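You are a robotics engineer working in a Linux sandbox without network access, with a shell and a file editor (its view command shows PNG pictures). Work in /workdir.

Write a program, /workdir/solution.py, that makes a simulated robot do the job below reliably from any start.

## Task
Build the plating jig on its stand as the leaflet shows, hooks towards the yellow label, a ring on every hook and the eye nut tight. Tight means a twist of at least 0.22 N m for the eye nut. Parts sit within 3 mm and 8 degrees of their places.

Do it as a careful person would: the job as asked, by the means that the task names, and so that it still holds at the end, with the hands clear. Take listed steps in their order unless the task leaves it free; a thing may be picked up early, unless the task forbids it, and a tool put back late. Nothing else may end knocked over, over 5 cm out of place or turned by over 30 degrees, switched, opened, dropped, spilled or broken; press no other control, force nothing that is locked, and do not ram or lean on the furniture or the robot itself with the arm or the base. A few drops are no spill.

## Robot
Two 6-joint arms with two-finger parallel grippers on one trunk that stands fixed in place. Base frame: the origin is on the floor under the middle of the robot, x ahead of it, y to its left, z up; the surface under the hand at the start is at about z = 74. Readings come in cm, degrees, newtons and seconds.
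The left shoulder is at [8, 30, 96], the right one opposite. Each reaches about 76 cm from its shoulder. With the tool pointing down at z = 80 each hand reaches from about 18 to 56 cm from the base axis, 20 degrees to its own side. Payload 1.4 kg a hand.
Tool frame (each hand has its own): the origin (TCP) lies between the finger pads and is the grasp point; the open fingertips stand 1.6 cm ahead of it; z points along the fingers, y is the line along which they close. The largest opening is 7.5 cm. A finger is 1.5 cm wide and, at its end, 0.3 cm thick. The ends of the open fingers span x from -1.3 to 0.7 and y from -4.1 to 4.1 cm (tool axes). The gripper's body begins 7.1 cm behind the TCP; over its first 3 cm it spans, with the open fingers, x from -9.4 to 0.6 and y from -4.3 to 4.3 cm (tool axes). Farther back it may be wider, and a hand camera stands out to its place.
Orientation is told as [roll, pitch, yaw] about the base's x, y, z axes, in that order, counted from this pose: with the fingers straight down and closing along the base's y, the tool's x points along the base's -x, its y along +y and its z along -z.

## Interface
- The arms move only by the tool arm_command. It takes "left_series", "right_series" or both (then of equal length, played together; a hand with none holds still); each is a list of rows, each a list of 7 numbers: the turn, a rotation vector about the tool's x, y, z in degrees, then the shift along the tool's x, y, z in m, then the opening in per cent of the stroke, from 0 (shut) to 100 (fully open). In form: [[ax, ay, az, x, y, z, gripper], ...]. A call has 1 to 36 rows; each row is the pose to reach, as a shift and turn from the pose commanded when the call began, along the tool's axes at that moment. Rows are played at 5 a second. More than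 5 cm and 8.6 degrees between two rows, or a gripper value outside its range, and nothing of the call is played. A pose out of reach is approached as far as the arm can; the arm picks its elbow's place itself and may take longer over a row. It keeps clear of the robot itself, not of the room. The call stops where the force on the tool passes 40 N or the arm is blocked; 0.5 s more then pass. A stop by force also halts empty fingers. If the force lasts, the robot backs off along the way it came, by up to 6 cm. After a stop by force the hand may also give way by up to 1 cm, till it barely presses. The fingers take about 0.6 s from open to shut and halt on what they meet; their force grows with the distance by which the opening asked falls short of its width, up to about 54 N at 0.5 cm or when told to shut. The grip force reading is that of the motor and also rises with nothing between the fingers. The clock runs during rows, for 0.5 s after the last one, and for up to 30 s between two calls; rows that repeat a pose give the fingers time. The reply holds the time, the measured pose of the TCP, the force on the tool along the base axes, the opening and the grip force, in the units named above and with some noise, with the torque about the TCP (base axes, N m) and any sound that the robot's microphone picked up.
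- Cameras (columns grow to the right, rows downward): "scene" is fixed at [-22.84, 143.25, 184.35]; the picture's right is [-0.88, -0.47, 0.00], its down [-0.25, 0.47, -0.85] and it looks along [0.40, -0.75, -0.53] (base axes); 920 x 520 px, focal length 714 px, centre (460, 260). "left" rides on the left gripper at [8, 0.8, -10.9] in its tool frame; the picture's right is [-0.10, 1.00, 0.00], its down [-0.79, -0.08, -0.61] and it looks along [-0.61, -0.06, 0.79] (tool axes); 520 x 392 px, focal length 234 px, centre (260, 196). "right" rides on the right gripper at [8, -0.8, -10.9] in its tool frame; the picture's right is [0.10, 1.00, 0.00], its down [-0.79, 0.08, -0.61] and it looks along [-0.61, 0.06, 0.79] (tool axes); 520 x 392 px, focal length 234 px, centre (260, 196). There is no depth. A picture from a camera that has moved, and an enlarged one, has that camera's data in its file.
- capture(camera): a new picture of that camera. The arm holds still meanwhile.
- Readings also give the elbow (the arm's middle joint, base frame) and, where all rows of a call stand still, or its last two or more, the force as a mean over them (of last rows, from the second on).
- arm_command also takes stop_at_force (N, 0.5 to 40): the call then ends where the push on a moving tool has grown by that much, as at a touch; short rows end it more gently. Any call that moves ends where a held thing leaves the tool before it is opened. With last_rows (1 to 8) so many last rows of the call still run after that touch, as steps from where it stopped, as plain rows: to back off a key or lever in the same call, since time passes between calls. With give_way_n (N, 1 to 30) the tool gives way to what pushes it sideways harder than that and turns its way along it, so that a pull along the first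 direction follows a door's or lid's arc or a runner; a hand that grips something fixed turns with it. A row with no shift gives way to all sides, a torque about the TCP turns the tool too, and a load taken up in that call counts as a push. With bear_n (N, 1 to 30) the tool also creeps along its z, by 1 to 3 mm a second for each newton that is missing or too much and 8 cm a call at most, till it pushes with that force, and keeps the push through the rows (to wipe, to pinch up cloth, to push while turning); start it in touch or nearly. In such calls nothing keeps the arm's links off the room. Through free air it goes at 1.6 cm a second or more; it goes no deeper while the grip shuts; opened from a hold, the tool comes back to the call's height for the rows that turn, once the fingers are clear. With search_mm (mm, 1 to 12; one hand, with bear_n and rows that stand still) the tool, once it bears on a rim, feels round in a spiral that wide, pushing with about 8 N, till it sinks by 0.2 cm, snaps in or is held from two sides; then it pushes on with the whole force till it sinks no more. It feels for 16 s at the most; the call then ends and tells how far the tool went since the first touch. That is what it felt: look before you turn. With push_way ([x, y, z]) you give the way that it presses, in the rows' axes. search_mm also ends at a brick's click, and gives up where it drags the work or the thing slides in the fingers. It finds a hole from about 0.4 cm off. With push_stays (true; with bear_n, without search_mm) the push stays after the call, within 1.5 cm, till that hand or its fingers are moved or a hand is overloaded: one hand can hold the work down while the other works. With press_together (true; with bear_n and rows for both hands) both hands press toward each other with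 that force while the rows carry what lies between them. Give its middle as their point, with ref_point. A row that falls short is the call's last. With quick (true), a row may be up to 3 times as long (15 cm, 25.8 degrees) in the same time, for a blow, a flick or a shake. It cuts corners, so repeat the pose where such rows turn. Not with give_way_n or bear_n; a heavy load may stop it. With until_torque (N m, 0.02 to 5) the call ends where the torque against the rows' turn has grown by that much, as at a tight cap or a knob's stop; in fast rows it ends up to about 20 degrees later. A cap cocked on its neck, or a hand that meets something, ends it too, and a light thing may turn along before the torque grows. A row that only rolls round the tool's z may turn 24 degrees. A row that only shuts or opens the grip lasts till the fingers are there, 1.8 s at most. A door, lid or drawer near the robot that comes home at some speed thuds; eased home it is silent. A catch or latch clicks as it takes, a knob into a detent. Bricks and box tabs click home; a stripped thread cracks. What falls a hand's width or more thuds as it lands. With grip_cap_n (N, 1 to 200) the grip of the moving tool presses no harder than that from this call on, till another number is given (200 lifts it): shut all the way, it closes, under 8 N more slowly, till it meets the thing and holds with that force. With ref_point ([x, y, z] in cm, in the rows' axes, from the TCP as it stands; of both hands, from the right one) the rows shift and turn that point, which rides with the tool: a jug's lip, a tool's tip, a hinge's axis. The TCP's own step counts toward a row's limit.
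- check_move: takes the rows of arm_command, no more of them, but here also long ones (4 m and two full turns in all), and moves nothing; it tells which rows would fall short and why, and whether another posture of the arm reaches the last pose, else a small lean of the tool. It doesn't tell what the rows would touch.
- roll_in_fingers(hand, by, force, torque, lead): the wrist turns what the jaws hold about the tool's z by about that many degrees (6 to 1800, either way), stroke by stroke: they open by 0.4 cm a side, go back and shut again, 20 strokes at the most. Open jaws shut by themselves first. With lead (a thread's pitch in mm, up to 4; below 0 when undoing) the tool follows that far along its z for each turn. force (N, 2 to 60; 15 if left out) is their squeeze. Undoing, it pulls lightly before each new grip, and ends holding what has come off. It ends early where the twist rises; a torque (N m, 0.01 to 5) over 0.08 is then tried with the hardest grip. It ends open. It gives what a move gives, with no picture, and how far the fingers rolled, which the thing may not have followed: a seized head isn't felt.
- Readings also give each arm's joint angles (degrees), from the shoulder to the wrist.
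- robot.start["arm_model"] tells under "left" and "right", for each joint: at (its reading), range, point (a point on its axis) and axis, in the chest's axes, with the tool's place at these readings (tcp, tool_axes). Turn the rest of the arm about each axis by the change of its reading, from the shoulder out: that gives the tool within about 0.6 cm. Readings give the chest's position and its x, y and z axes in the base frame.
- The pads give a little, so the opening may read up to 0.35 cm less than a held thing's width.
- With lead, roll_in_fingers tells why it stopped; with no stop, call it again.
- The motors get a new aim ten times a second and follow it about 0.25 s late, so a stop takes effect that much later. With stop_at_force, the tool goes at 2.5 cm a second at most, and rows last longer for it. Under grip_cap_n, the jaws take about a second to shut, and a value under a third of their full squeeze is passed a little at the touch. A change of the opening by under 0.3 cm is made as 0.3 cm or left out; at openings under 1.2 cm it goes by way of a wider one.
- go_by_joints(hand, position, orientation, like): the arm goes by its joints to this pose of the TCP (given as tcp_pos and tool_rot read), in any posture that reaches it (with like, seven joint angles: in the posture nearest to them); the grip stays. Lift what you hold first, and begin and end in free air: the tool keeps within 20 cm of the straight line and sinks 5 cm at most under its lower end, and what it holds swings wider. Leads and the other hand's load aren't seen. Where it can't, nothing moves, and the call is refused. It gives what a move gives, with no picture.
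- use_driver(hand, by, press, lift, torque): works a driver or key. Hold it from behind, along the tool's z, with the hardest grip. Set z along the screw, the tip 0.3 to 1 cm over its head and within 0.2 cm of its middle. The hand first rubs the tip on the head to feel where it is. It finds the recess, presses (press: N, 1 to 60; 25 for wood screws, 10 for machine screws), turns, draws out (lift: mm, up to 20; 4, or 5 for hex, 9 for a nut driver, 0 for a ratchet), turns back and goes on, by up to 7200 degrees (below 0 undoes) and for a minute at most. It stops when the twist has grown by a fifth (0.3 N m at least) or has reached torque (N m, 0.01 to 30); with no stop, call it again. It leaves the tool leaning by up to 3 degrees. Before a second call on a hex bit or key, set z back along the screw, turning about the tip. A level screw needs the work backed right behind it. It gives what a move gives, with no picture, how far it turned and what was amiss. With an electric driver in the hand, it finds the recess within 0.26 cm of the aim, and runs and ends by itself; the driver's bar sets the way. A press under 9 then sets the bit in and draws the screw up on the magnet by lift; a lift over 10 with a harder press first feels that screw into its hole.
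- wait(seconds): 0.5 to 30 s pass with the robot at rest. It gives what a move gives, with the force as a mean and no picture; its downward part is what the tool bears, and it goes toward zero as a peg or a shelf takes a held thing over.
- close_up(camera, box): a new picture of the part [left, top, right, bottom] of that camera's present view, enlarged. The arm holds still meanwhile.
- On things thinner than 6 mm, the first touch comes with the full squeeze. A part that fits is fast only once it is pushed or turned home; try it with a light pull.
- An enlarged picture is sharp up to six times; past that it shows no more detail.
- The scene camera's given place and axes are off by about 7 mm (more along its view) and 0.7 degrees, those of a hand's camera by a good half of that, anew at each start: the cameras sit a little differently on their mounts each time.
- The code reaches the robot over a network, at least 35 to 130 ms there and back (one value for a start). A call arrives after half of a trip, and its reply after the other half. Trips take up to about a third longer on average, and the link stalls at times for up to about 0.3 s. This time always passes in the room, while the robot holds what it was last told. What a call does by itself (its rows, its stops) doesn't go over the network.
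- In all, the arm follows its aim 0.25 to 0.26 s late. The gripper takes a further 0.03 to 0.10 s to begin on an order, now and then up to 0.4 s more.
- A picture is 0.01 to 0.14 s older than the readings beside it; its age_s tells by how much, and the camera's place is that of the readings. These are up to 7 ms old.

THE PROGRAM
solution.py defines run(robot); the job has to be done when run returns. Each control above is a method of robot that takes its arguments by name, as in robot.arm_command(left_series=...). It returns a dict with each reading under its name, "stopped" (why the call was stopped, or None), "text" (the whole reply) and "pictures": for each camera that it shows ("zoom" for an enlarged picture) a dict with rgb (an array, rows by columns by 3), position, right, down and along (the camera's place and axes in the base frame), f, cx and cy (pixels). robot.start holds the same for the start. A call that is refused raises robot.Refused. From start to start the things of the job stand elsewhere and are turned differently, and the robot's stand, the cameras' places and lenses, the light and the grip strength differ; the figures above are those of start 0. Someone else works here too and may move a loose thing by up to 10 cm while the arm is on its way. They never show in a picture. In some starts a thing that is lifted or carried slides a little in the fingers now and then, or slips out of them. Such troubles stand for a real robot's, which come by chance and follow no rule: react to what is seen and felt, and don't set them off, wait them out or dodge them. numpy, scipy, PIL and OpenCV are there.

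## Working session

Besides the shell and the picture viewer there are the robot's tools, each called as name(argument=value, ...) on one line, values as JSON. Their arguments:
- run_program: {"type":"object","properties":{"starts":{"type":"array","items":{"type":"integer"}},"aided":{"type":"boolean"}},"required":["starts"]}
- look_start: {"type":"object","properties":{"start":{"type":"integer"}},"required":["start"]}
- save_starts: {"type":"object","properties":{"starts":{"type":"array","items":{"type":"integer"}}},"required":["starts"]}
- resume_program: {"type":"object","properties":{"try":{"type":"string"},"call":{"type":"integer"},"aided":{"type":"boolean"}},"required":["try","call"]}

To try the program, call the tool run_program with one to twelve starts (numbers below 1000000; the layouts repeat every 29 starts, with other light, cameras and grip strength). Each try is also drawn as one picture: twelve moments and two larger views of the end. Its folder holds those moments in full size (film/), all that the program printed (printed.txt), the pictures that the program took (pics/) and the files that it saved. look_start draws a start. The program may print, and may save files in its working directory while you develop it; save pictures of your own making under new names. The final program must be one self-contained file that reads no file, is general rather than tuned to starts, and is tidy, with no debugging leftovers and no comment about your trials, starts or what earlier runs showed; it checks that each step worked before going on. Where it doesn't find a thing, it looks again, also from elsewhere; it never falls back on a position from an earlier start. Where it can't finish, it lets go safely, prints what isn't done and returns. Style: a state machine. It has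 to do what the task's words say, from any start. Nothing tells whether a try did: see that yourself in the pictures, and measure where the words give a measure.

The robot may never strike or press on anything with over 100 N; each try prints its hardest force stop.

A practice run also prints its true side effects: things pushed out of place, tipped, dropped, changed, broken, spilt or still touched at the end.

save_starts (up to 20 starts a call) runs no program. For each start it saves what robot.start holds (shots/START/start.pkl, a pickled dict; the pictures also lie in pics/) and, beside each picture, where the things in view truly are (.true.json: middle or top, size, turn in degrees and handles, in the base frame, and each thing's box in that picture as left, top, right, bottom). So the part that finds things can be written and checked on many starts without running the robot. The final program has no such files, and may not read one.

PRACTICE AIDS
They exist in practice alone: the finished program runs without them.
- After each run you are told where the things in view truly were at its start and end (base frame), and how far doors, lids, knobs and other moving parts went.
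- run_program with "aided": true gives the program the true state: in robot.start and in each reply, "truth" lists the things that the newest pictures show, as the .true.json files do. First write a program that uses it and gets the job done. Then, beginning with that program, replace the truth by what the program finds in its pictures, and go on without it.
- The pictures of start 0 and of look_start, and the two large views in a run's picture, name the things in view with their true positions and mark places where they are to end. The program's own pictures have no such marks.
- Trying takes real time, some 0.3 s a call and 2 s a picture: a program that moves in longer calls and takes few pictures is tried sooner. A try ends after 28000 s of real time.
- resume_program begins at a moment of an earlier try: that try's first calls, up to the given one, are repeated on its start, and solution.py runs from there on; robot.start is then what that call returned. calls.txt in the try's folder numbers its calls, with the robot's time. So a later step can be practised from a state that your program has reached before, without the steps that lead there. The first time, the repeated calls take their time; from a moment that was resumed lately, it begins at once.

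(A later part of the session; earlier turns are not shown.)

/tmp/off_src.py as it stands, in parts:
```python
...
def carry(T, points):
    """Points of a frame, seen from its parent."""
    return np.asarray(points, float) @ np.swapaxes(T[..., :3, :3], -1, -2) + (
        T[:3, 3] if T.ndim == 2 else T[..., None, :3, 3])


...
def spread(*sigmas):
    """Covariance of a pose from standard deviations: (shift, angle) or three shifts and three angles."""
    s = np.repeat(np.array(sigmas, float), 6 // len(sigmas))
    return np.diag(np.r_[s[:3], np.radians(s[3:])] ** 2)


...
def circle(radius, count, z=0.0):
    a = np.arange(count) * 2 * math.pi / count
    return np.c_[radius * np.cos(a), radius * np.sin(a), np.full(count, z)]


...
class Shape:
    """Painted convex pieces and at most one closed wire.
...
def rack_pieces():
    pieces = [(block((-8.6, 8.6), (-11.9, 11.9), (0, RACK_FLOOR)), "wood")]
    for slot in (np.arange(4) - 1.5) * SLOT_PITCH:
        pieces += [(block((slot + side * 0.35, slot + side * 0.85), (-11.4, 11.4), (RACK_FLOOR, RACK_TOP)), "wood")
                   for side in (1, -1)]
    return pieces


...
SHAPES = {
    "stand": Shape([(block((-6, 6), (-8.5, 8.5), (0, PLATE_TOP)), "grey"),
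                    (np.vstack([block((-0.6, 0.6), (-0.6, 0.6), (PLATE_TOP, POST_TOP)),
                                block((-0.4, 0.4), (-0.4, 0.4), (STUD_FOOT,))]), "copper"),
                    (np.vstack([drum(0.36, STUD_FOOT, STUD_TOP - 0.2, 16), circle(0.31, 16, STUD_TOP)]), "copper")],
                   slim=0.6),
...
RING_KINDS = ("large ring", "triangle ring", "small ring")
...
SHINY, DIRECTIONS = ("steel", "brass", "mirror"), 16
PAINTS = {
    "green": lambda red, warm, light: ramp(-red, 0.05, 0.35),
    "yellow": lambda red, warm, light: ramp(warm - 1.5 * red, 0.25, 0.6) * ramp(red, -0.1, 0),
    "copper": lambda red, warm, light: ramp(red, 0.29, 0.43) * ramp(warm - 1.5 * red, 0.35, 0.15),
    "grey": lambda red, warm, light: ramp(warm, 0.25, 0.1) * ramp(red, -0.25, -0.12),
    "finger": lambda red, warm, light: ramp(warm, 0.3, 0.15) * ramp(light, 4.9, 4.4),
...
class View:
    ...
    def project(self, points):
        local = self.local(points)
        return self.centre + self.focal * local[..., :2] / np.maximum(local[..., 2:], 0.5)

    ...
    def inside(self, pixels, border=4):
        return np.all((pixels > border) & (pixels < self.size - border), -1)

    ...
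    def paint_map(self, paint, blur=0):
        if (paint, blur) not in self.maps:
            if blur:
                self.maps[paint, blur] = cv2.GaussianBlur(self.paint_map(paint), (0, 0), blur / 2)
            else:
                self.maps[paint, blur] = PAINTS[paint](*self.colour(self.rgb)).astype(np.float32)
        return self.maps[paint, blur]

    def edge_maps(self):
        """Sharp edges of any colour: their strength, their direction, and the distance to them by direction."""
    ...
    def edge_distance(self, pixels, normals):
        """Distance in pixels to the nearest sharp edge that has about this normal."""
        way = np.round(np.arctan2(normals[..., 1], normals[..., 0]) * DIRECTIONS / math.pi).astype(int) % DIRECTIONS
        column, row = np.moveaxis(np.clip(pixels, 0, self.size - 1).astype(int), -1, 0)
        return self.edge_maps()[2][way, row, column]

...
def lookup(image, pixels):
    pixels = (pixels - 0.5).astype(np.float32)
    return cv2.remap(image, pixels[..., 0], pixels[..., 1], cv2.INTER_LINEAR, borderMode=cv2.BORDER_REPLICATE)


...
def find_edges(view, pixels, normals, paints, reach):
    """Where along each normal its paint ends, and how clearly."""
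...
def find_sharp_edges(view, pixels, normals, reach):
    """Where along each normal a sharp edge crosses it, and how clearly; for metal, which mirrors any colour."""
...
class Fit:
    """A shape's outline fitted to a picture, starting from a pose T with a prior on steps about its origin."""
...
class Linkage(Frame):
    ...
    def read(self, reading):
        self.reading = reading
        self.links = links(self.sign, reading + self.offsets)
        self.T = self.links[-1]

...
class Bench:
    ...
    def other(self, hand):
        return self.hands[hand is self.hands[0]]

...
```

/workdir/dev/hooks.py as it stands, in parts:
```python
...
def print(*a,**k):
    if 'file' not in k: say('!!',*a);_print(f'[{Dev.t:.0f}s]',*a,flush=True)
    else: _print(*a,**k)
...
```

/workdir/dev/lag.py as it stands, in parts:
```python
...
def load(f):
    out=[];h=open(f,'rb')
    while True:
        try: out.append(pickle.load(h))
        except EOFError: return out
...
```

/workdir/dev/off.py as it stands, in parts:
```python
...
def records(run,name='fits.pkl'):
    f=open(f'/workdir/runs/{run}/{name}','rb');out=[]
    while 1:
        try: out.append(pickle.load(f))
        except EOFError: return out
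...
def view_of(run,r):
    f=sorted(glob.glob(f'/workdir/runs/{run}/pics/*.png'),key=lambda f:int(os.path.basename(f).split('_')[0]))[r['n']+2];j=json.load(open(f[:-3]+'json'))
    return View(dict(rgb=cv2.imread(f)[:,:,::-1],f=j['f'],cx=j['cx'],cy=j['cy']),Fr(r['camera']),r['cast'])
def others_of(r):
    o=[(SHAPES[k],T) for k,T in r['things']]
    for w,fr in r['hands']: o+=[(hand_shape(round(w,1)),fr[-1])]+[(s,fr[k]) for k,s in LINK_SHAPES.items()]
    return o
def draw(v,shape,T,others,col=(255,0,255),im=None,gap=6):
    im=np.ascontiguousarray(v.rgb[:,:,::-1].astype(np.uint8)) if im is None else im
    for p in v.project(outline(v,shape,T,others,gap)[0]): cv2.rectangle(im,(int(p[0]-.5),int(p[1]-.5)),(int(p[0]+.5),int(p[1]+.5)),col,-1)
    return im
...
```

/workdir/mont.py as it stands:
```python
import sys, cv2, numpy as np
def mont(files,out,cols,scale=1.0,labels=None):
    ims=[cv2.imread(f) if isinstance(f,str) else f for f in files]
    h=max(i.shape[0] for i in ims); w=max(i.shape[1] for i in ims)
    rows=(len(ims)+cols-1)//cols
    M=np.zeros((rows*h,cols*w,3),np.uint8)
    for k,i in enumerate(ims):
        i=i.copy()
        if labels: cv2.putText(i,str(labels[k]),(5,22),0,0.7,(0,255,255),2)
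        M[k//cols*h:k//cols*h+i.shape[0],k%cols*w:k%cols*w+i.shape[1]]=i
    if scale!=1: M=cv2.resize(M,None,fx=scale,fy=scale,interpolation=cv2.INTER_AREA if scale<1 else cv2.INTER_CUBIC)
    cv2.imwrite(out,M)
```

```bash
cd /workdir; cat > /tmp/wn.py <<'E'
import json,glob,pickle,numpy as np,re
L=pickle.load(open('dev/lay.pkl','rb'))
names=set()
out={}
for f in sorted(glob.glob('shots/*/pics/*.true.json')):
    s=int(f.split('/')[1])%29
    for t in json.load(open(f))['things']:
        names.add(t['name'])
        if 'nut' in t['name'] or 'washer' in t['name'] or 'leaf' in t['name']: out.setdefault(s,{})[t['name']]=t['centre']
print(names)
for s in sorted(out): print(s,out[s])
E
python /tmp/wn.py; grep -h "washer\|^\[.*\] nut\|leaflet" runs/0*/log.txt | grep -v " p[0-9]\|plan\|!!" | head -0; for r in runs/01[6-9]* runs/020*; do echo $r $(grep -m1 "\] stand" $r/log.txt | cut -d']' -f2 | cut -c1-28) $(grep -m1 "\] washer" $r/log.txt | cut -d']' -f2| cut -c1-28) $(grep -m1 "\] nut" $r/log.txt | cut -d']' -f2| cut -c1-28) $(grep -m1 "\] leaflet" $r/log.txt | cut -d']' -f2); done
```

```text
{'hook bar', 'small ring', 'spacer tube', 'large ring', 'triangle ring'}
runs/016_start0 stand [56.76 10.44 74. -0 washer [ 41.58 7.98 7 nut [ 32.66 -21.96 74. leaflet [ 75.56 -12.23 74. 0.06 -0.01 -2.89
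runs/016_start13 stand [55.89 2.94 73.97 0 washer [ 35.54 -34.72 74.2 nut [ 41.97 6.35 74. leaflet [ 69.6 -22.5 74. 0. -0.01 -0.96
runs/016_start15 stand [51.53 23.46 74.11 0 washer [ 31.91 -7.08 74.2 nut [31.75 0.57 74. 0. leaflet [ 62.12 6.41 74. 0.04 0.01 -19.64
runs/016_start20 stand [59.52 13.74 74.07 0 washer [ 38.05 17.56 74.2 nut [ 37.59 -29.72 74.
runs/016_start23 stand [56.23 8.16 74.01 0 washer [43.95 16.08 74.25 - nut [ 37.92 -10.64 74. leaflet [ 69.81 -20.71 74. -0. 0.01 5.38
runs/016_start24 stand [57.69 7.72 73.99 0 washer [ 70.42 16.75 7 nut [ 43.33 -1.23 74. leaflet [ 73.72 -13.26 74. -0.01 -0.01 0.76
runs/016_start28 stand [54.68 45.34 74. -0 washer [ 33.63 39.3 7 nut [ 28.15 42.98 74. leaflet [65.45 22.46 74. -0.01 -0.01 4.9
runs/016_start5 stand [47.88 23.84 74.03 0 washer [ 29.47 20.78 74.2 nut [ 33.14 26.2 74. leaflet [62.55 8.51 74. -0.04 0. -1.34
runs/017_start0 stand [60. 8.3 74.02 0 washer [ 44.96 5.66 7 nut [ 34.91 -22.33 74.02 leaflet [ 76.75 -15.02 74.07 -0.06 0.21 -7.25
runs/017_start13 stand [54.72 4.85 73.99 -0 washer [ 35.39 -33.3 74.2 nut [ 40.73 8.02 73.9 leaflet [ 69.32 -18.73 74.12 0.04 -0.6 0.24
runs/017_start20 stand [60.21 14.05 74.01 0 washer [ 38.68 18.43 7 nut [ 38.23 -29.29 74.01 leaflet [70.28 -7.7 74.32 0.29 -0.24 -8.42
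runs/017_start5 stand [50.5 23.92 74.02 -0 washer [ 32.06 20.68 74.2 nut [35.51 26.18 74. 0.0 leaflet [65.59 8.76 74.36 -0.22 0.05 -0.6
runs/018_start0 stand [60.19 8.57 74.02 -0 washer [ 45.06 5.97 74.2 nut [ 35.03 -21.74 74.02 leaflet [ 76.94 -14.71 74.02 -0.09 0.28 -7.2
runs/018_start15 stand [48.93 23.37 73.99 0 washer [ 29.76 -7.45 7 nut [ 29.3 0.73 74. leaflet [ 61.3 6.62 73.26 0.48 3.39 -17.53
runs/018_start20 stand [60.15 14. 73.99 -0 washer [ 38.74 18.29 74.2 nut [ 37.72 -28.91 74. leaflet [ 70.24 -7.97 74.08 0.02 -0.18 -10.17
runs/018_start23 stand [54.24 9.48 73.96 -0 washer [ 42.62 17.99 74.2 nut [ 35.72 -7.55 74.01 leaflet [ 67.57 -16.87 74.07 -0.21 -0.02 3.29
runs/019_start0 stand [60.51 8.64 74.02 0 washer [ 45.43 5.81 7 nut [ 35.4 -21.91 74.03 leaflet [ 77.33 -14.64 74.15 -0.11 0.26 -6.72
runs/019_start13 stand [54.39 4.66 74. -0 washer [ 34.32 -32.85 74.2 nut [ 40.62 8.15 73.9 leaflet [ 68.79 -19.26 74.36 0.07 -1.17 -0.3
runs/019_start20 stand [60.07 13.72 73.99 0 washer [38.84 18.16 74.25 nut [ 37.39 -27.79 74.02 leaflet [ 69.64 -8.08 74.37 -0.17 -0.2 -11.37
runs/019_start23 stand [54.63 9.89 74. 0 washer [ 42.86 18.34 74.2 nut [36.07 -7.53 74.02 0.0 leaflet [ 67.9 -16.19 74.01 -0.23 0.27 3.77
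runs/019_start5 stand [50.55 24.01 74. -0 washer [32.07 20.7 74.25 - nut [ 35.68 26.16 73.9 leaflet [65.67 8.8 74.35 -0.18 -0.12 -0.5
runs/020_start100 stand [54.84 4.34 73.96 0 washer [ 35.17 -33.62 7 nut [ 41.03 7.6 73.9 leaflet [ 69.11 -19.82 74.57 0.06 -1.84 -0.83
runs/020_start107 stand [59.73 13.65 73.92 0 washer [ 38.44 18.25 74.2 nut [ 37.55 -29.87 74. leaflet [69.68 -8.34 74.45 0.73 -0.13 -8.42
runs/020_start87 stand [60.58 8.5 73.92 0 washer [ 45.43 6.01 74.2 nut [ 35.5 -21.83 74.02 leaflet [ 77.48 -14.79 73.97 -0.33 0.15 -7.61
runs/020_start88 stand [53.98 18.11 74.01 0 washer [ 34.02 -20.36 74.2 nut [ 46.51 33.72 74. leaflet [ 62.59 3.59 74.3 -0.17 -0.5 -10.71
```

```bash
cd /workdir; for r in 100 87 88 107; do echo == $r; awk '/== choose/{exit} {print}' runs/020_start$r/log.txt | cut -c1-130 | grep -v "mv " | head -70; done
```

```text
== 100
[0s c0] == survey cpu 1
[13s c6]   p1 l f234 stand ok q0.91 n87 s1 [-0.44  0.9   0.34  0.58 -0.55  0.68]
[13s c7]   p2 l f1159 tube ok q0.98 n92 s4 [ 0.91 -0.77  0.05  0.16 -0.32 -2.99]
[13s c8]   p3 l f1168 tube ok q0.99 n86 s5 [ 0.83 -1.7   0.2  -0.24 -0.33  1.43]
[13s c9]   p4 l f1168 tube ok q0.99 n86 s10 [-0.52  3.54  0.02  0.07 -0.18  2.69]
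[13s c10]   p5 l f1168 tube ok q0.99 n67 s3 [ 1.19 -1.21  0.1   0.02 -0.01 -7.12]
[13s c11]   p6 l f1078 bar ok q0.83 n219 s1 [-0.61  0.16  0.06 -0.01  0.02  0.26]
[13s c12]   p7 l f1159 nut ok q0.89 n66 s3 [  0.83  -0.51  -0.04   0.03  -0.22 -17.76]
[13s c13]   p8 l f1159 washer ok q1.00 n32 s0 [ 0.31  0.29 -0.01 -0.01 -0.02 -0.54]
[26s c19]   p13 l f234 stand ok q0.90 n59 s11 [-0.16 -0.41 -0.76 -0.18  0.8  -1.53]
[40s c26]   p19 l f234 stand ok q0.86 n88 s14 [ 1.03  1.19 -1.28  2.4  -0.3   0.14]
[40s c27]   p20 l f636 bar ok q0.87 n209 s3 [-0.05  0.15 -0.28 -0.22 -0.14  0.25]
[40s c28]   p21 l f757 bar ok q0.98 n167 s0 [-0.21 -0.31 -0.04 -0.04  0.03 -0.41]
[40s c29]   p22 l f234 stand ok q0.85 n89 s1 [ 0.05 -0.04 -0.04  0.15  0.07 -0.06]
[40s c29]   p22 l f234 bar ok q0.99 n78 s0 [ 0.03 -0.02 -0.01 -0.01 -0.01  0.07]
[40s c29]   p22 l f234 bar ok q0.84 n51 s0 [ 0.04  0.01  0.   -0.   -0.01 -0.15]
[48s c32]   p23 r f234 stand ok q0.82 n92 s4 [-0.47  0.45 -2.27 -0.39  1.29 -2.06]
[48s c32]   p23 r f234 leaflet ok q1.00 n97 s2 [-0.39 -0.66  0.6   0.06 -1.86 -0.58]
[51s c34]   p24 r f234 stand ok q0.97 n58 s5 [-1.13  0.71 -0.25  0.71  1.08  0.3 ]
== 87
[0s c0] == survey cpu 1
[14s c6]   p1 l f234 stand NO q0.86 n85 s23 [ 2.98 -3.18 -2.85 -0.1   3.34  1.87]
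[14s c6]   p1 l f234 stand ok q0.92 n86 s13 [ 1.1  -1.92 -2.79 -0.1   3.67  0.95]
[14s c6]   p1 l f234 leaflet ok q0.86 n63 s1 [-0.31 -2.67  0.24 -0.36 -0.32 -0.78]
[14s c7]   p2 l f1168 tube ok q0.98 n104 s6 [ 1.18 -1.04  0.29  0.55  0.23  1.96]
[14s c8]   p3 l f1168 tube ok q1.00 n83 s3 [-0.14 -0.96  0.13 -0.01 -0.31  4.42]
[14s c9]   p4 l f1159 tube ok q1.00 n83 s6 [ 1.09 -2.56  0.11 -0.06 -0.19 -1.25]
[14s c10]   p5 l f1168 tube ok q0.93 n61 s8 [ 2.34 -1.4   0.2  -0.07 -0.2   7.29]
[14s c11]   p6 l f763 bar ok q0.93 n202 s0 [-0.16 -0.09 -0.05  0.06  0.09  0.87]
[14s c12]   p7 l f1159 nut ok q0.63 n103 s2 [-0.03  0.02  0.13 -0.07 -0.04  5.77]
[14s c13]   p8 l f1168 washer ok q1.00 n44 s0 [-0.65  0.02 -0.    0.01 -0.01  0.3 ]
[25s c18]   p12 l f234 stand ok q0.92 n74 s5 [ 0.04 -0.28 -0.24 -0.81  0.75 -0.16]
[25s c18]   p12 l f234 bar ok q0.98 n55 s3 [ 0.24  0.    0.15  0.16  0.01 -0.13]
[29s c20]   p13 l f234 stand ok q0.84 n116 s1 [ 0.07  0.36 -0.35  0.41  0.16  0.04]
[29s c21]   p14 l f607 bar ok q0.91 n246 s0 [-0.07 -0.15 -0.07 -0.09 -0.    0.65]
[29s c22]   p15 l f796 bar ok q0.94 n200 s2 [ 0.25 -1.38 -0.08 -0.07  0.    0.36]
[32s c24]   p16 l f234 stand ok q0.72 n134 s3 [ 0.36 -0.08  0.17  0.2  -0.23  0.11]
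[32s c24]   p16 l f234 bar ok q0.88 n41 s4 [-0.38  0.08 -0.04 -0.02  0.08 -0.52]
[32s c24]   p16 l f234 bar ok q1.00 n82 s3 [-0.23  0.1  -0.02 -0.06 -0.01  0.06]
[32s c25]   p17 l f234 stand NO q0.66 n133 s0 [ 0.08 -0.06 -0.12  0.09  0.11  0.08]
[32s c25]   p17 l f234 bar ok q0.93 n42 s0 [-0.03  0.02 -0.    0.02  0.04  0.15]
[32s c25]   p17 l f234 bar ok q1.00 n82 s0 [ 0.01  0.01 -0.02 -0.03 -0.01 -0.02]
[46s c32]   p21 r f234 stand ok q0.85 n59 s4 [ 0.2   3.22 -0.53  1.4  -0.5   2.02]
[58s c38]   p26 r f234 stand ok q0.71 n82 s8 [ 0.62  0.04 -0.05  0.72  0.34  1.36]
[61s c40]   p27 r f234 stand ok q0.78 n46 s11 [ 0.47 -1.17  0.54 -1.63 -0.79 -0.35]
[69s c43]   p28 l f234 stand ok q0.83 n98 s1 [ 0.23 -0.15 -0.06 -0.05 -0.07  0.07]
[69s c43]   p28 l f234 bar ok q0.93 n56 s2 [ 0.21  0.11  0.13  0.04 -0.07  0.27]
[76s c48]   p32 l f234 stand ok q0.90 n51 s1 [-0.12  0.09 -0.13 -0.06  0.21  0.07]
[76s c48]   p32 l f234 bar ok q0.99 n91 s1 [ 0.21  0.02  0.08  0.09 -0.01  0.18]
[87s c54]   p37 l f234 stand ok q0.83 n48 s2 [-0.23 -0.15 -0.18 -0.2   0.3  -0.  ]
[102s c61]   p43 l f234 stand ok q0.80 n121 s1 [-0.06  0.21 -0.16  0.19  0.08  0.01]
[102s c61]   p43 l f234 bar ok q0.98 n84 s0 [ 0.08  0.01 -0.04 -0.02 -0.01 -0.04]
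[102s c61]   p43 l f234 bar ok q0.98 n61 s0 [-0.02 -0.11 -0.02 -0.02  0.01 -0.1 ]
[104s c63]   p44 l f234 stand ok q0.82 n130 s0 [ 0.11  0.11  0.02  0.   -0.07  0.23]
[104s c63]   p44 l f234 bar ok q0.95 n40 s0 [-0.03 -0.03  0.07  0.03 -0.03 -0.48]
[104s c63]   p44 l f234 bar ok q1.00 n80 s0 [-0.01  0.11  0.01  0.05 -0.   -0.2 ]
[108s c65]   p45 l f234 stand ok q0.89 n99 s1 [-0.03 -0.17 -0.03 -0.12  0.13 -0.01]
[108s c65]   p45 l f234 bar ok q0.92 n66 s2 [ 0.34  0.03  0.05  0.03 -0.03  0.66]
[127s c73]   p51 r f234 stand ok q0.91 n65 s2 [ 0.18  0.04  0.43 -0.07 -0.59 -0.09]
== 88
[0s c0] == survey cpu 1
[13s c6]   p1 l f234 stand ok q0.84 n107 s3 [ 0.66 -0.03 -0.88  1.53  1.2   0.24]
[13s c6]   p1 l f234 leaflet ok q0.70 n80 s1 [-0.25 -0.32  0.54 -0.41 -1.17  1.03]
[13s c7]   p2 l f1159 tube ok q0.98 n118 s6 [ 0.37 -1.87 -0.06 -0.07 -0.66  4.09]
[13s c8]   p3 l f1168 tube ok q0.93 n105 s4 [ 1.66 -0.75  0.06  0.19 -0.06  3.73]
[13s c9]   p4 l f1168 tube ok q0.99 n102 s7 [-0.2   3.06 -0.    0.1  -0.09  3.18]
[13s c10]   p5 l f1168 nut ok q0.94 n93 s1 [ 0.68  0.29  0.02  0.18 -0.01  0.1 ]
[13s c11]   p6 l f1159 washer ok q1.00 n38 s0 [-0.39  0.28 -0.01  0.01 -0.01  0.62]
[19s c14]   p8 l f234 stand ok q0.86 n77 s3 [-0.15  0.12 -0.38  0.06  0.47  0.1 ]
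[22s c16]   p9 l f234 stand ok q0.84 n87 s3 [-0.14  0.5  -1.03  0.47  0.69  0.1 ]
[22s c17]   p10 l f664 bar ok q0.97 n200 s0 [-0.18 -0.24  0.11  0.08  0.05  0.08]
[22s c18]   p11 l f832 bar ok q0.93 n175 s1 [-0.01 -0.09  0.08  0.06 -0.02 -1.36]
[26s c20]   p12 l f234 stand ok q0.71 n132 s9 [ 0.34  0.07  0.29  0.54 -0.65 -0.24]
[26s c20]   p12 l f234 bar ok q0.97 n77 s9 [-0.47 -0.16 -0.14 -0.19  0.    0.49]
[26s c21]   p13 l f980 bar ok q0.90 n242 s0 [-0.21  0.05  0.01 -0.    0.01  0.72]
[26s c22]   p14 l f234 stand ok q0.75 n129 s1 [ 0.   -0.01 -0.    0.12  0.06 -0.07]
[26s c22]   p14 l f234 bar ok q0.99 n77 s0 [-0.03 -0.01 -0.03 -0.06 -0.02 -0.05]
[26s c22]   p14 l f234 bar ok q0.87 n45 s0 [-0.01 -0.05 -0.01 -0.01  0.03 -0.04]
[34s c25]   p15 r f234 stand ok q0.88 n68 s6 [ 0.71  3.76 -0.65  0.97 -0.56  0.89]
[34s c31]   p21 r f234 stand ok q0.84 n69 s1 [ 0.11  0.11 -0.15  0.04 -0.03 -0.1 ]
[58s c38]   p26 l f234 stand ok q0.81 n113 s2 [-0.07  0.01  0.19 -0.25  0.1  -0.13]
[75s c47]   p33 l f234 stand ok q0.94 n125 s4 [-0.21  0.12  0.21 -0.28  0.19 -0.03]
[75s c47]   p33 l f234 bar ok q0.93 n46 s3 [ 0.58 -0.1  -0.    0.05 -0.12 -0.19]
[77s c49]   p34 l f234 stand ok q0.82 n158 s4 [-0.14 -0.07  0.18 -0.29  0.18 -0.07]
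[77s c49]   p34 l f234 bar ok q0.95 n57 s1 [ 0.2  -0.14 -0.05 -0.06 -0.06  0.14]
[77s c49]   p34 l f234 bar ok q0.98 n41 s0 [-0.03  0.02 -0.03 -0.04  0.01  0.03]
[80s c51]   p35 l f234 stand ok q0.75 n52 s2 [-0.14 -0.28 -0.12 -0.22  0.32  0.  ]
[80s c51]   p35 l f234 bar ok q0.91 n47 s1 [-0.06  0.02 -0.1  -0.18 -0.01  0.13]
[83s c53]   p36 l f234 bar ok q0.98 n64 s2 [-0.04  0.4   0.01  0.22 -0.07 -0.05]
[83s c53]   p36 l f234 bar ok q1.00 n50 s1 [ 0.02  0.16  0.    0.01 -0.03 -0.11]
[83s c53]   p36 l f234 bar ok q0.90 n48 s2 [ 0.29 -0.01  0.23 -0.02 -0.34 -0.17]
[83s c54]   p37 l f234 bar ok q0.97 n64 s0 [ 0.01  0.01 -0.03 -0.   -0.04  0.03]
[83s c54]   p37 l f234 bar ok q1.00 n49 s0 [ 0.01  0.02 -0.02 -0.03 -0.01 -0.01]
[83s c54]   p37 l f234 bar ok q0.90 n48 s0 [-0.01 -0.01  0.03 -0.   -0.06  0.05]
[87s c56]   p38 l f234 stand ok q0.85 n138 s1 [-0.05 -0.13 -0.03 -0.12  0.13  0.02]
[87s c56]   p38 l f234 bar ok q0.98 n43 s2 [ 0.12  0.2   0.07  0.03 -0.07  0.36]
[97s c60]   p40 r f234 stand ok q0.78 n64 s0 [ 0.2  -0.05  0.2  -0.02 -0.27 -0.13]
[97s c63]   p43 r f234 stand ok q0.73 n63 s1 [-0.06 -0.09  0.    0.01 -0.05 -0.1 ]
[116s c70]   p48 l f234 stand ok q0.85 n130 s2 [ 0.06 -0.11  0.12 -0.18  0.04 -0.19]
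[129s c77]   p54 l f234 stand ok q0.85 n131 s3 [-0.19  0.27 -0.12  0.46  0.17  0.04]
[136s c81]   p57 l f234 stand ok q0.72 n160 s2 [ 0.23  0.15 -0.03 -0.09 -0.07  0.18]
[136s c81]   p57 l f234 bar ok q0.91 n53 s2 [ 0.2  -0.08  0.13  0.09 -0.11 -0.41]
[138s c83]   p58 l f234 stand ok q0.87 n156 s3 [-0.05  0.17  0.15  0.17 -0.13 -0.12]
[138s c83]   p58 l f234 bar ok q0.93 n90 s1 [ 0.02 -0.18 -0.06 -0.07 -0.07 -0.02]
[138s c83]   p58 l f234 bar ok q0.97 n68 s0 [-0.02 -0.14 -0.02 -0.03 -0.   -0.01]
[141s c85]   p59 l f234 stand ok q0.82 n78 s0 [-0.09 -0.08 -0.06 -0.05  0.16 -0.02]
[141s c85]   p59 l f234 bar ok q0.88 n52 s0 [-0.1  -0.01 -0.02 -0.02 -0.    0.42]
[141s c85]   p59 l f234 bar ok q0.93 n45 s1 [-0.16 -0.03 -0.06 -0.02  0.06  0.32]
[145s c87]   p60 l f234 bar ok q0.97 n63 s1 [ 0.03  0.27  0.    0.18 -0.07 -0.21]
[145s c87]   p60 l f234 bar ok q0.99 n67 s0 [ 0.02 -0.03  0.02  0.   -0.02 -0.1 ]
[145s c87]   p60 l f234 bar ok q0.97 n59 s0 [-0.06 -0.08 -0.01  0.02  0.02 -0.12]
[145s c88]   p61 l f234 bar ok q0.97 n63 s0 [-0.    0.01 -0.03 -0.01 -0.03 -0.01]
[145s c88]   p61 l f234 bar ok q0.97 n67 s0 [-0.01 -0.01  0.01  0.01  0.    0.  ]
[145s c88]   p61 l f234 bar ok q0.95 n59 s0 [-0.   -0.    0.01  0.   -0.01 -0.01]
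[150s c90]   p62 l f234 stand ok q0.84 n113 s1 [ 0.02 -0.22  0.04 -0.1   0.02 -0.06]
[150s c90]   p62 l f234 bar ok q0.94 n48 s0 [-0.03 -0.03 -0.01  0.02  0.01  0.05]
[164s c96]   p66 r f234 stand ok q0.75 n63 s1 [-0.01 -0.2   0.26 -0.02  0.05 -0.3 ]
== 107
[0s c0] == survey cpu 1
[14s c6]   p1 l f234 stand ok q0.90 n91 s2 [-0.4  -1.14 -0.53 -2.93  1.84 -2.04]
[14s c7]   p2 l f1168 tube ok q0.98 n90 s6 [ 1.64 -1.87  0.16  0.09 -0.25 -0.4 ]
[14s c8]   p3 l f1168 tube ok q0.99 n82 s2 [ 0.39  0.19  0.08  0.13 -0.21  1.43]
[14s c9]   p4 l f810 bar ok q0.69 n206 s1 [-0.15 -0.01  0.02 -0.25 -0.16  0.16]
[14s c10]   p5 l f1159 nut NO q0.19 n83 s2 [  0.42  -0.69   0.05   0.18  -0.09 -27.37]
[14s c11]   p6 l f1159 nut NO q0.23 n79 s0 [ 0.1  -0.65  0.    0.04 -0.06  0.26]
[14s c12]   p7 l f1159 nut NO q0.27 n84 s4 [ -0.13   2.23  -0.07   0.17  -0.55 -11.7 ]
[14s c13]   p8 l f1168 nut NO q0.32 n91 s1 [  0.25  -0.98   0.08   0.05  -0.15 -21.99]
[14s c14]   p9 l f1159 nut NO q0.23 n56 s1 [ 0.9  -0.17  0.18 -0.16 -0.35 -3.92]
[14s c15]   p10 l f1159 washer ok q0.95 n61 s0 [ 0.14  0.78  0.01 -0.01 -0.   -2.07]
[14s c16]   p11 l f234 stand ok q0.92 n92 s1 [-0.01  0.   -0.04  0.14  0.15  0.12]
[14s c16]   p11 l f234 bar ok q1.00 n49 s0 [-0.01  0.07  0.    0.    0.   -0.02]
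[14s c17]   p12 l f1159 nut NO q0.19 n83 s2 [  0.42  -0.71  -0.     0.16  -0.06 -28.95]
[14s c18]   p13 l f1159 nut NO q0.24 n83 s5 [ -0.12   2.09  -0.13   0.19  -0.71 -10.34]
[14s c19]   p14 l f1159 nut NO q0.14 n80 s3 [ -0.56   1.73  -0.18   0.21   0.4  -18.87]
[14s c20]   p15 l f1168 nut NO q0.37 n86 s3 [  0.24  -1.17  -0.13  -0.03   0.65 -17.47]
[14s c21]   p16 l f1159 nut NO q0.25 n57 s1 [  0.93  -0.25   0.09  -0.13  -0.29 -12.88]
[22s c23]   p17 l f234 stand ok q0.76 n83 s7 [ 0.89  0.05 -1.32  1.25  0.61  0.  ]
[22s c23]   p17 l f234 bar ok q0.79 n52 s6 [-0.31  0.34  0.12 -0.16 -0.24  0.21]
[22s c24]   p18 l f1168 tube ok q0.97 n94 s4 [ 0.66  0.29  0.11 -0.3   0.14  1.58]
[22s c25]   p19 l f512 bar ok q0.97 n187 s1 [-0.15  0.07  0.1  -0.05  0.01 -0.18]
[22s c26]   p20 l f234 stand ok q0.75 n81 s1 [ 0.08 -0.08 -0.11  0.1   0.06  0.02]
[22s c26]   p20 l f234 bar ok q0.77 n52 s1 [ 0.01 -0.    0.03 -0.01 -0.09 -0.03]
[22s c26]   p20 l f234 bar ok q0.80 n86 s1 [ 0.03  0.    0.07 -0.01  0.01  0.03]
[22s c27]   p21 l f1053 bar ok q0.92 n145 s1 [ 0.2  -1.01  0.02  0.   -0.02 -2.37]
[22s c28]   p22 l f1168 nut NO q0.28 n143 s22 [ 0.15 -0.05  0.41  0.39 -2.56  0.59]
[28s c30]   p23 l f234 stand ok q0.83 n117 s2 [ 0.42  0.22 -0.01  0.11 -0.19  0.11]
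[28s c30]   p23 l f234 bar ok q0.99 n68 s0 [ 0.09 -0.05 -0.02 -0.05 -0.07  0.05]
[28s c31]   p24 l f1159 nut NO q0.39 n99 s19 [-0.16 -3.68 -1.    0.71 -0.36 23.56]
[38s c35]   p26 r f234 stand ok q0.97 n62 s3 [ 0.11  2.72 -0.7   2.32  1.21 -0.24]
[38s c35]   p26 r f234 leaflet ok q0.98 n88 s3 [-0.54 -0.12  0.99  0.03 -1.13 -1.  ]
[38s c36]   p27 r f1168 nut ok q0.97 n75 s7 [-0.33 -0.3   1.39 -0.94  0.68  5.28]
```

```bash
cd /workdir; python -c "
from mont import mont
fs=['runs/020_start100/o009.jpg','runs/020_start100/o010.jpg','runs/020_start100/o011.jpg','runs/020_start100/o012.jpg','runs/020_start100/o014.jpg','runs/020_start100/o018.jpg','runs/020_start87/o021.jpg','runs/020_start87/o022.jpg','runs/020_start87/o023.jpg','runs/020_start88/o015.jpg','runs/020_start88/o016.jpg','runs/020_start88/o017.jpg']
mont(fs,'v/a.png',3,1,[f[9:] for f in fs])"
```

```text
(no output)
```

View /workdir/v/a.png

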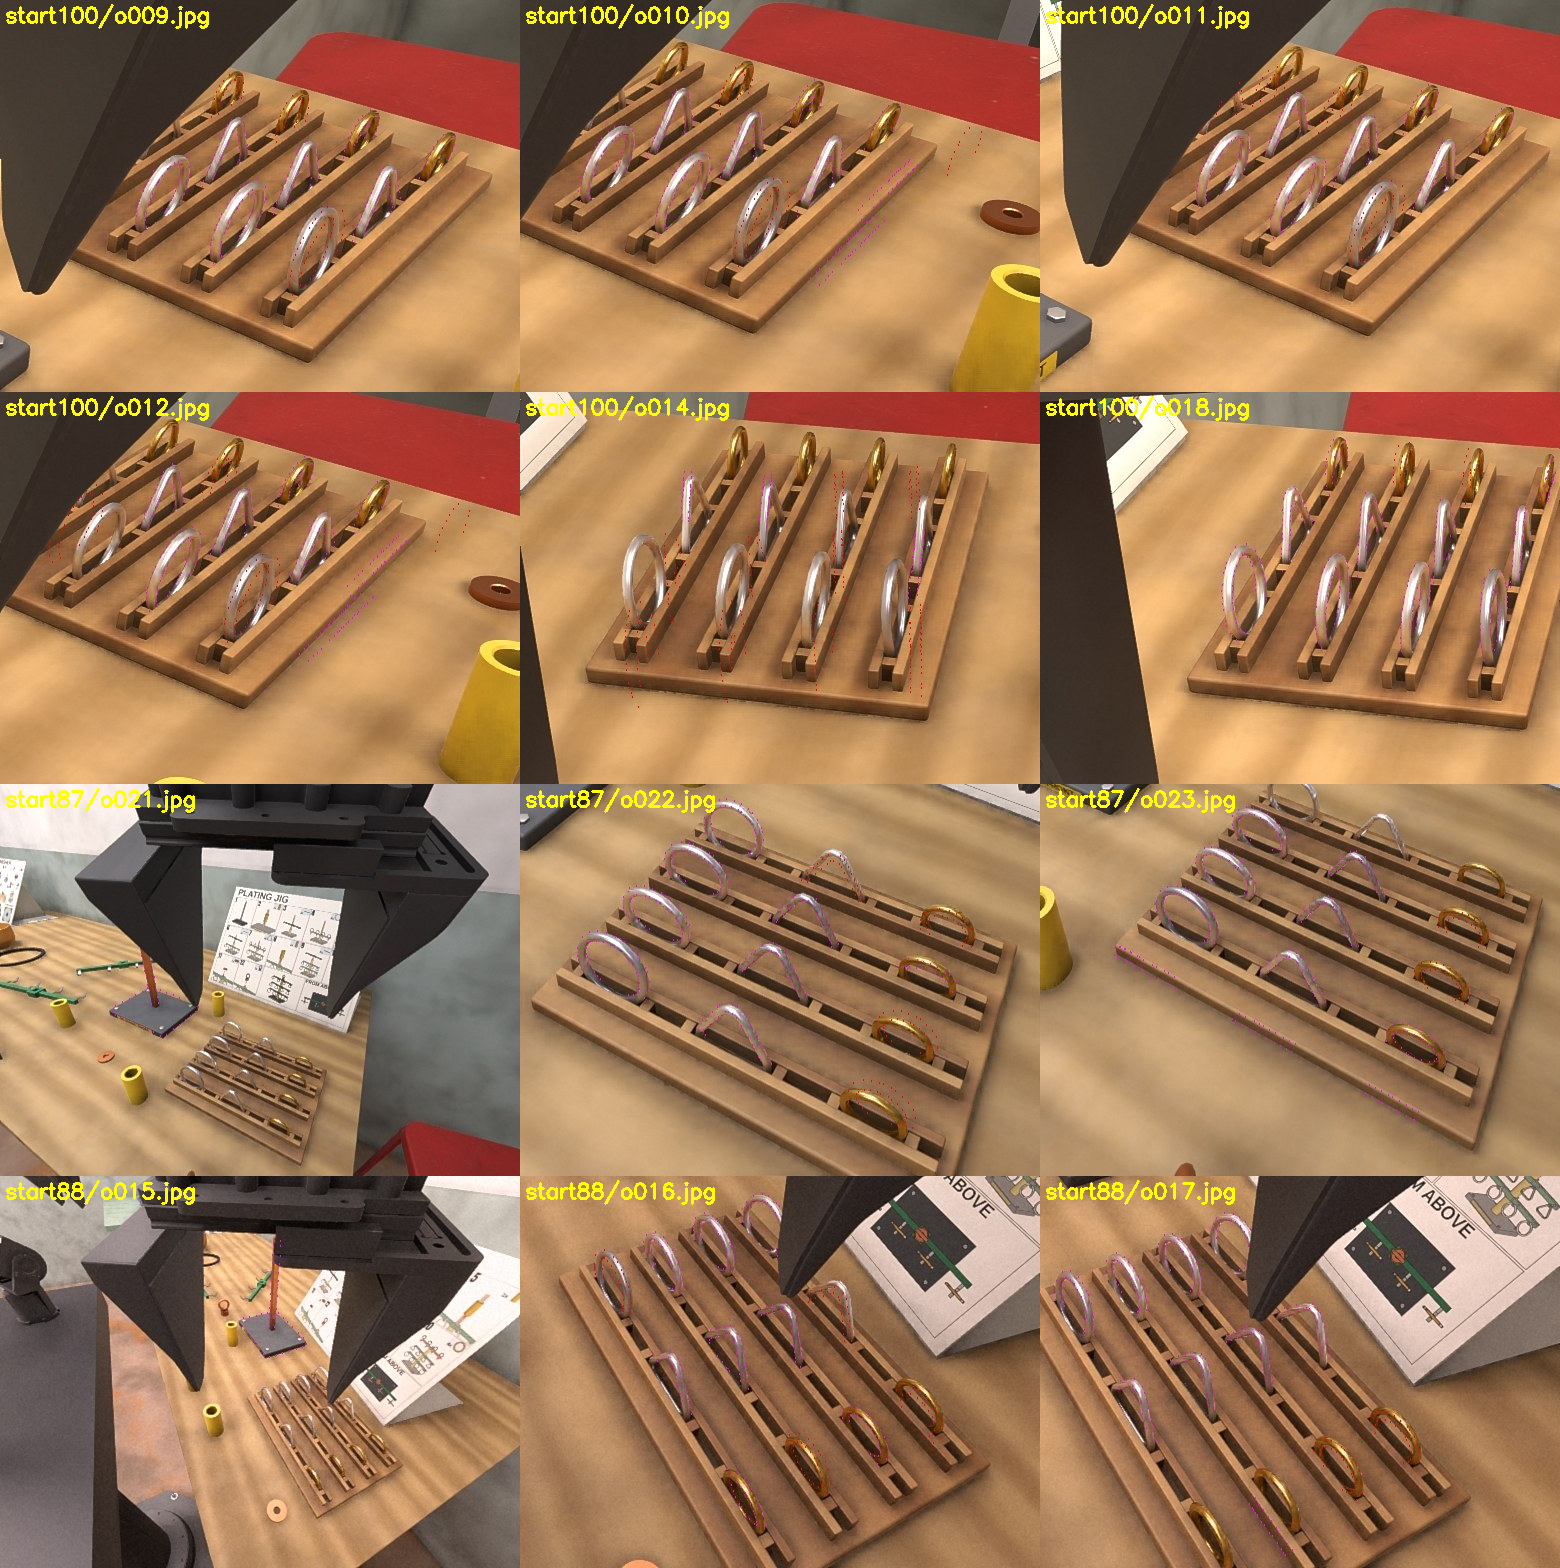

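```bash
cd /workdir; cat > /tmp/r1.py <<'E'
exec(open('/workdir/dev/off.py').read())
ims=[];labs=[]
for run in('020_start107','020_start88'):
  for r in [r for r in records(run) if r['kind'] in RING_KINDS and not r['held'] and r['T'][2,3]<79][::7][:3]:
    v=view_of(run,r);T=[T for k,T in r['things'] if k=='rack'][0];sh=SHAPES['rack']
    im=np.ascontiguousarray(v.rgb[:,:,::-1].astype(np.uint8))
    st,an,d=v.edge_maps();e=im//2;e[d.min(0)==0]=255
    top=(sh.faces[...,2]>0.9).any(1)
    for a,b in carry(T,sh.ends[top]):
        p=v.project(np.linspace(a,b,100))
        for q in p[v.inside(p)]: cv2.circle(e,(int(q[0]),int(q[1])),1,(255,0,255),-1)
    ims+=[im[::-1,::-1].copy(),e[::-1,::-1].copy()];labs+=[str(r['n']),'']
mont(ims,'/workdir/v/a.png',4,0.95,labs)
E
python /tmp/r1.py
```

```text
(no output)
```

View /workdir/v/a.png

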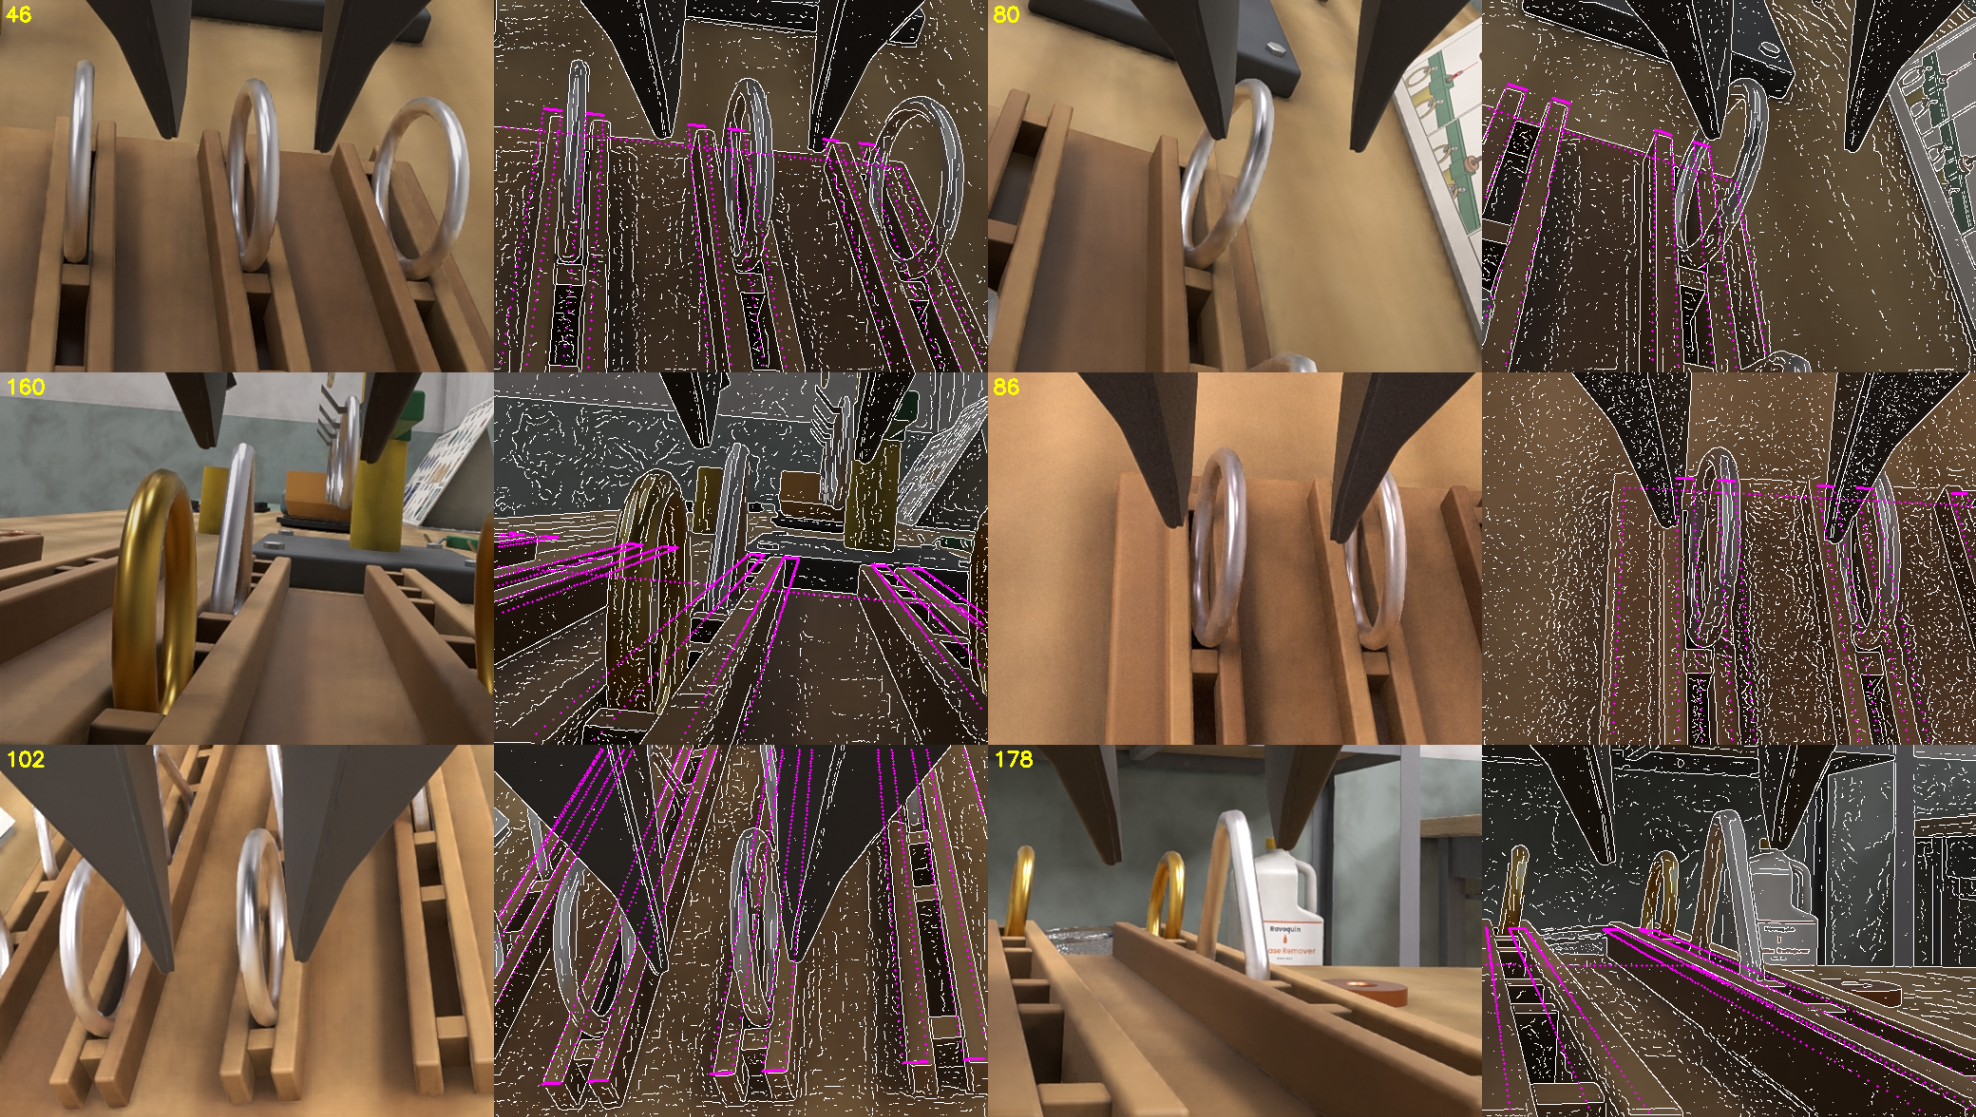

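```bash
cd /workdir; cp -r src /tmp/src_020; cat > /tmp/e1.py <<'E'
import sys;sys.path.insert(0,'/workdir/dev');from ed import sub
sub('c_vision','SHINY, DIRECTIONS = ("steel", "brass", "mirror"), 16','SHARP, DIRECTIONS = ("steel", "brass", "mirror", "wood"), 16')
sub('c_vision','''            distances = [cv2''','''            labels = cv2.connectedComponents(np.uint8(crest))[1]
            crest &= np.bincount(labels.ravel(), np.minimum(strength, 5).ravel())[labels] > 30
            distances = [cv2''')
sub('b_shapes','''        on_rim = facing[:, 0] != facing[:, 1]
''','''        top_of_wood = (self.faces[..., 2] > 0.9).any(1) & facing.any(1)
        on_rim = np.where(self.paints[self.owner] == "wood", top_of_wood, facing[:, 0] != facing[:, 1])
''')
sub('c_vision','''    lengths *= np.isin(shape.paints[owner], list(PAINTS)) | (shape.paints[owner] == "mirror") & enlarged
''','''    lengths *= np.isin(shape.paints[owner], [*PAINTS, "wood"]) | (shape.paints[owner] == "mirror") & enlarged
''')
sub('c_vision','''(paints[:, None] == other.paints)
''','''(paints[:, None] == other.paints) & (other.paints != "wood")
''')
sub('c_vision','''    """Rates steps of an outline by the paint inside it against the paint outside."""''','''    """Rates steps of an outline by the paint inside it against the paint outside, or by sharp edges along it."""''')
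sub('c_vision','''            image, k = view.paint_map(paint, 2 ** int(math.log2(scale))), paints == paint
            inner, outer = (lookup(image, pixels[:, k] + sign * scale * normals[k]) for sign in (-1, 1))
            score += (inner - outer).sum(1) / len(points)
        return score
''','''            k = paints == paint
            if paint in SHARP:
                score += (1 / (1 + (view.edge_distance(pixels[:, k], normals[k]) / min(scale, 5)) ** 2)).sum(1)
            else:
                image = view.paint_map(paint, 2 ** int(math.log2(scale)))
                inner, outer = (lookup(image, pixels[:, k] + sign * scale * normals[k]) for sign in (-1, 1))
                score += (inner - outer).sum(1)
        return score / len(points)
''')
sub('c_vision','''RANDOM.permutation(np.flatnonzero(paints != "mirror"))[:90]''','''RANDOM.permutation(len(points))[:130]''')
sub('c_vision','''pixels, shiny, (offsets, score) = view.project(points), np.isin(paints, SHINY), np.zeros((2, self.count))
            if shiny.any():
                offsets[shiny], score[shiny] = find_sharp_edges(view, pixels[shiny], normals[shiny], reach)
            if not shiny.all():
                offsets[~shiny], score[~shiny] = find_edges(view, pixels[~shiny], normals[~shiny], paints[~shiny], reach)''','''pixels, sharp, (offsets, score) = view.project(points), np.isin(paints, SHARP), np.zeros((2, self.count))
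            if sharp.any():
                offsets[sharp], score[sharp] = find_sharp_edges(view, pixels[sharp], normals[sharp], reach)
            if not sharp.all():
                offsets[~sharp], score[~sharp] = find_edges(view, pixels[~sharp], normals[~sharp], paints[~sharp], reach)''')
sub('b_shapes','"rack": Shape(rack_pieces()),','"rack": Shape(rack_pieces(), slim=0.2, rough=0.04),')
E
python /tmp/e1.py; cat > /tmp/r2.py <<'E'
exec(open('/workdir/dev/off.py').read())
ims=[];labs=[]
for run in sys.argv[1:]:
  for r in [r for r in records(run) if r['kind'] in RING_KINDS and not r['held'] and r['T'][2,3]<79][::2][:12]:
    v=view_of(run,r);T=[T for k,T in r['things'] if k=='rack'][0];sh=SHAPES['rack']
    o=[x for x in others_of(r) if x[0] is not sh]+[(SHAPES[r['kind']],r['T'])]
    t=time.time();f=Fit(v,sh,T,o,spread(.4,1.0));t=time.time()-t
    ims.append(draw(v,sh,f.pose,o)[::-1,::-1].copy());labs.append(f"{r['n']} q{f.quality:.2f} n{f.count} s{f.surprise:.0f} t{t:.1f}")
mont(ims[:24],'/workdir/v/a.png',6,0.63,labs)
E
python /tmp/r2.py 020_start107 020_start88
```

```text
(no output)
```

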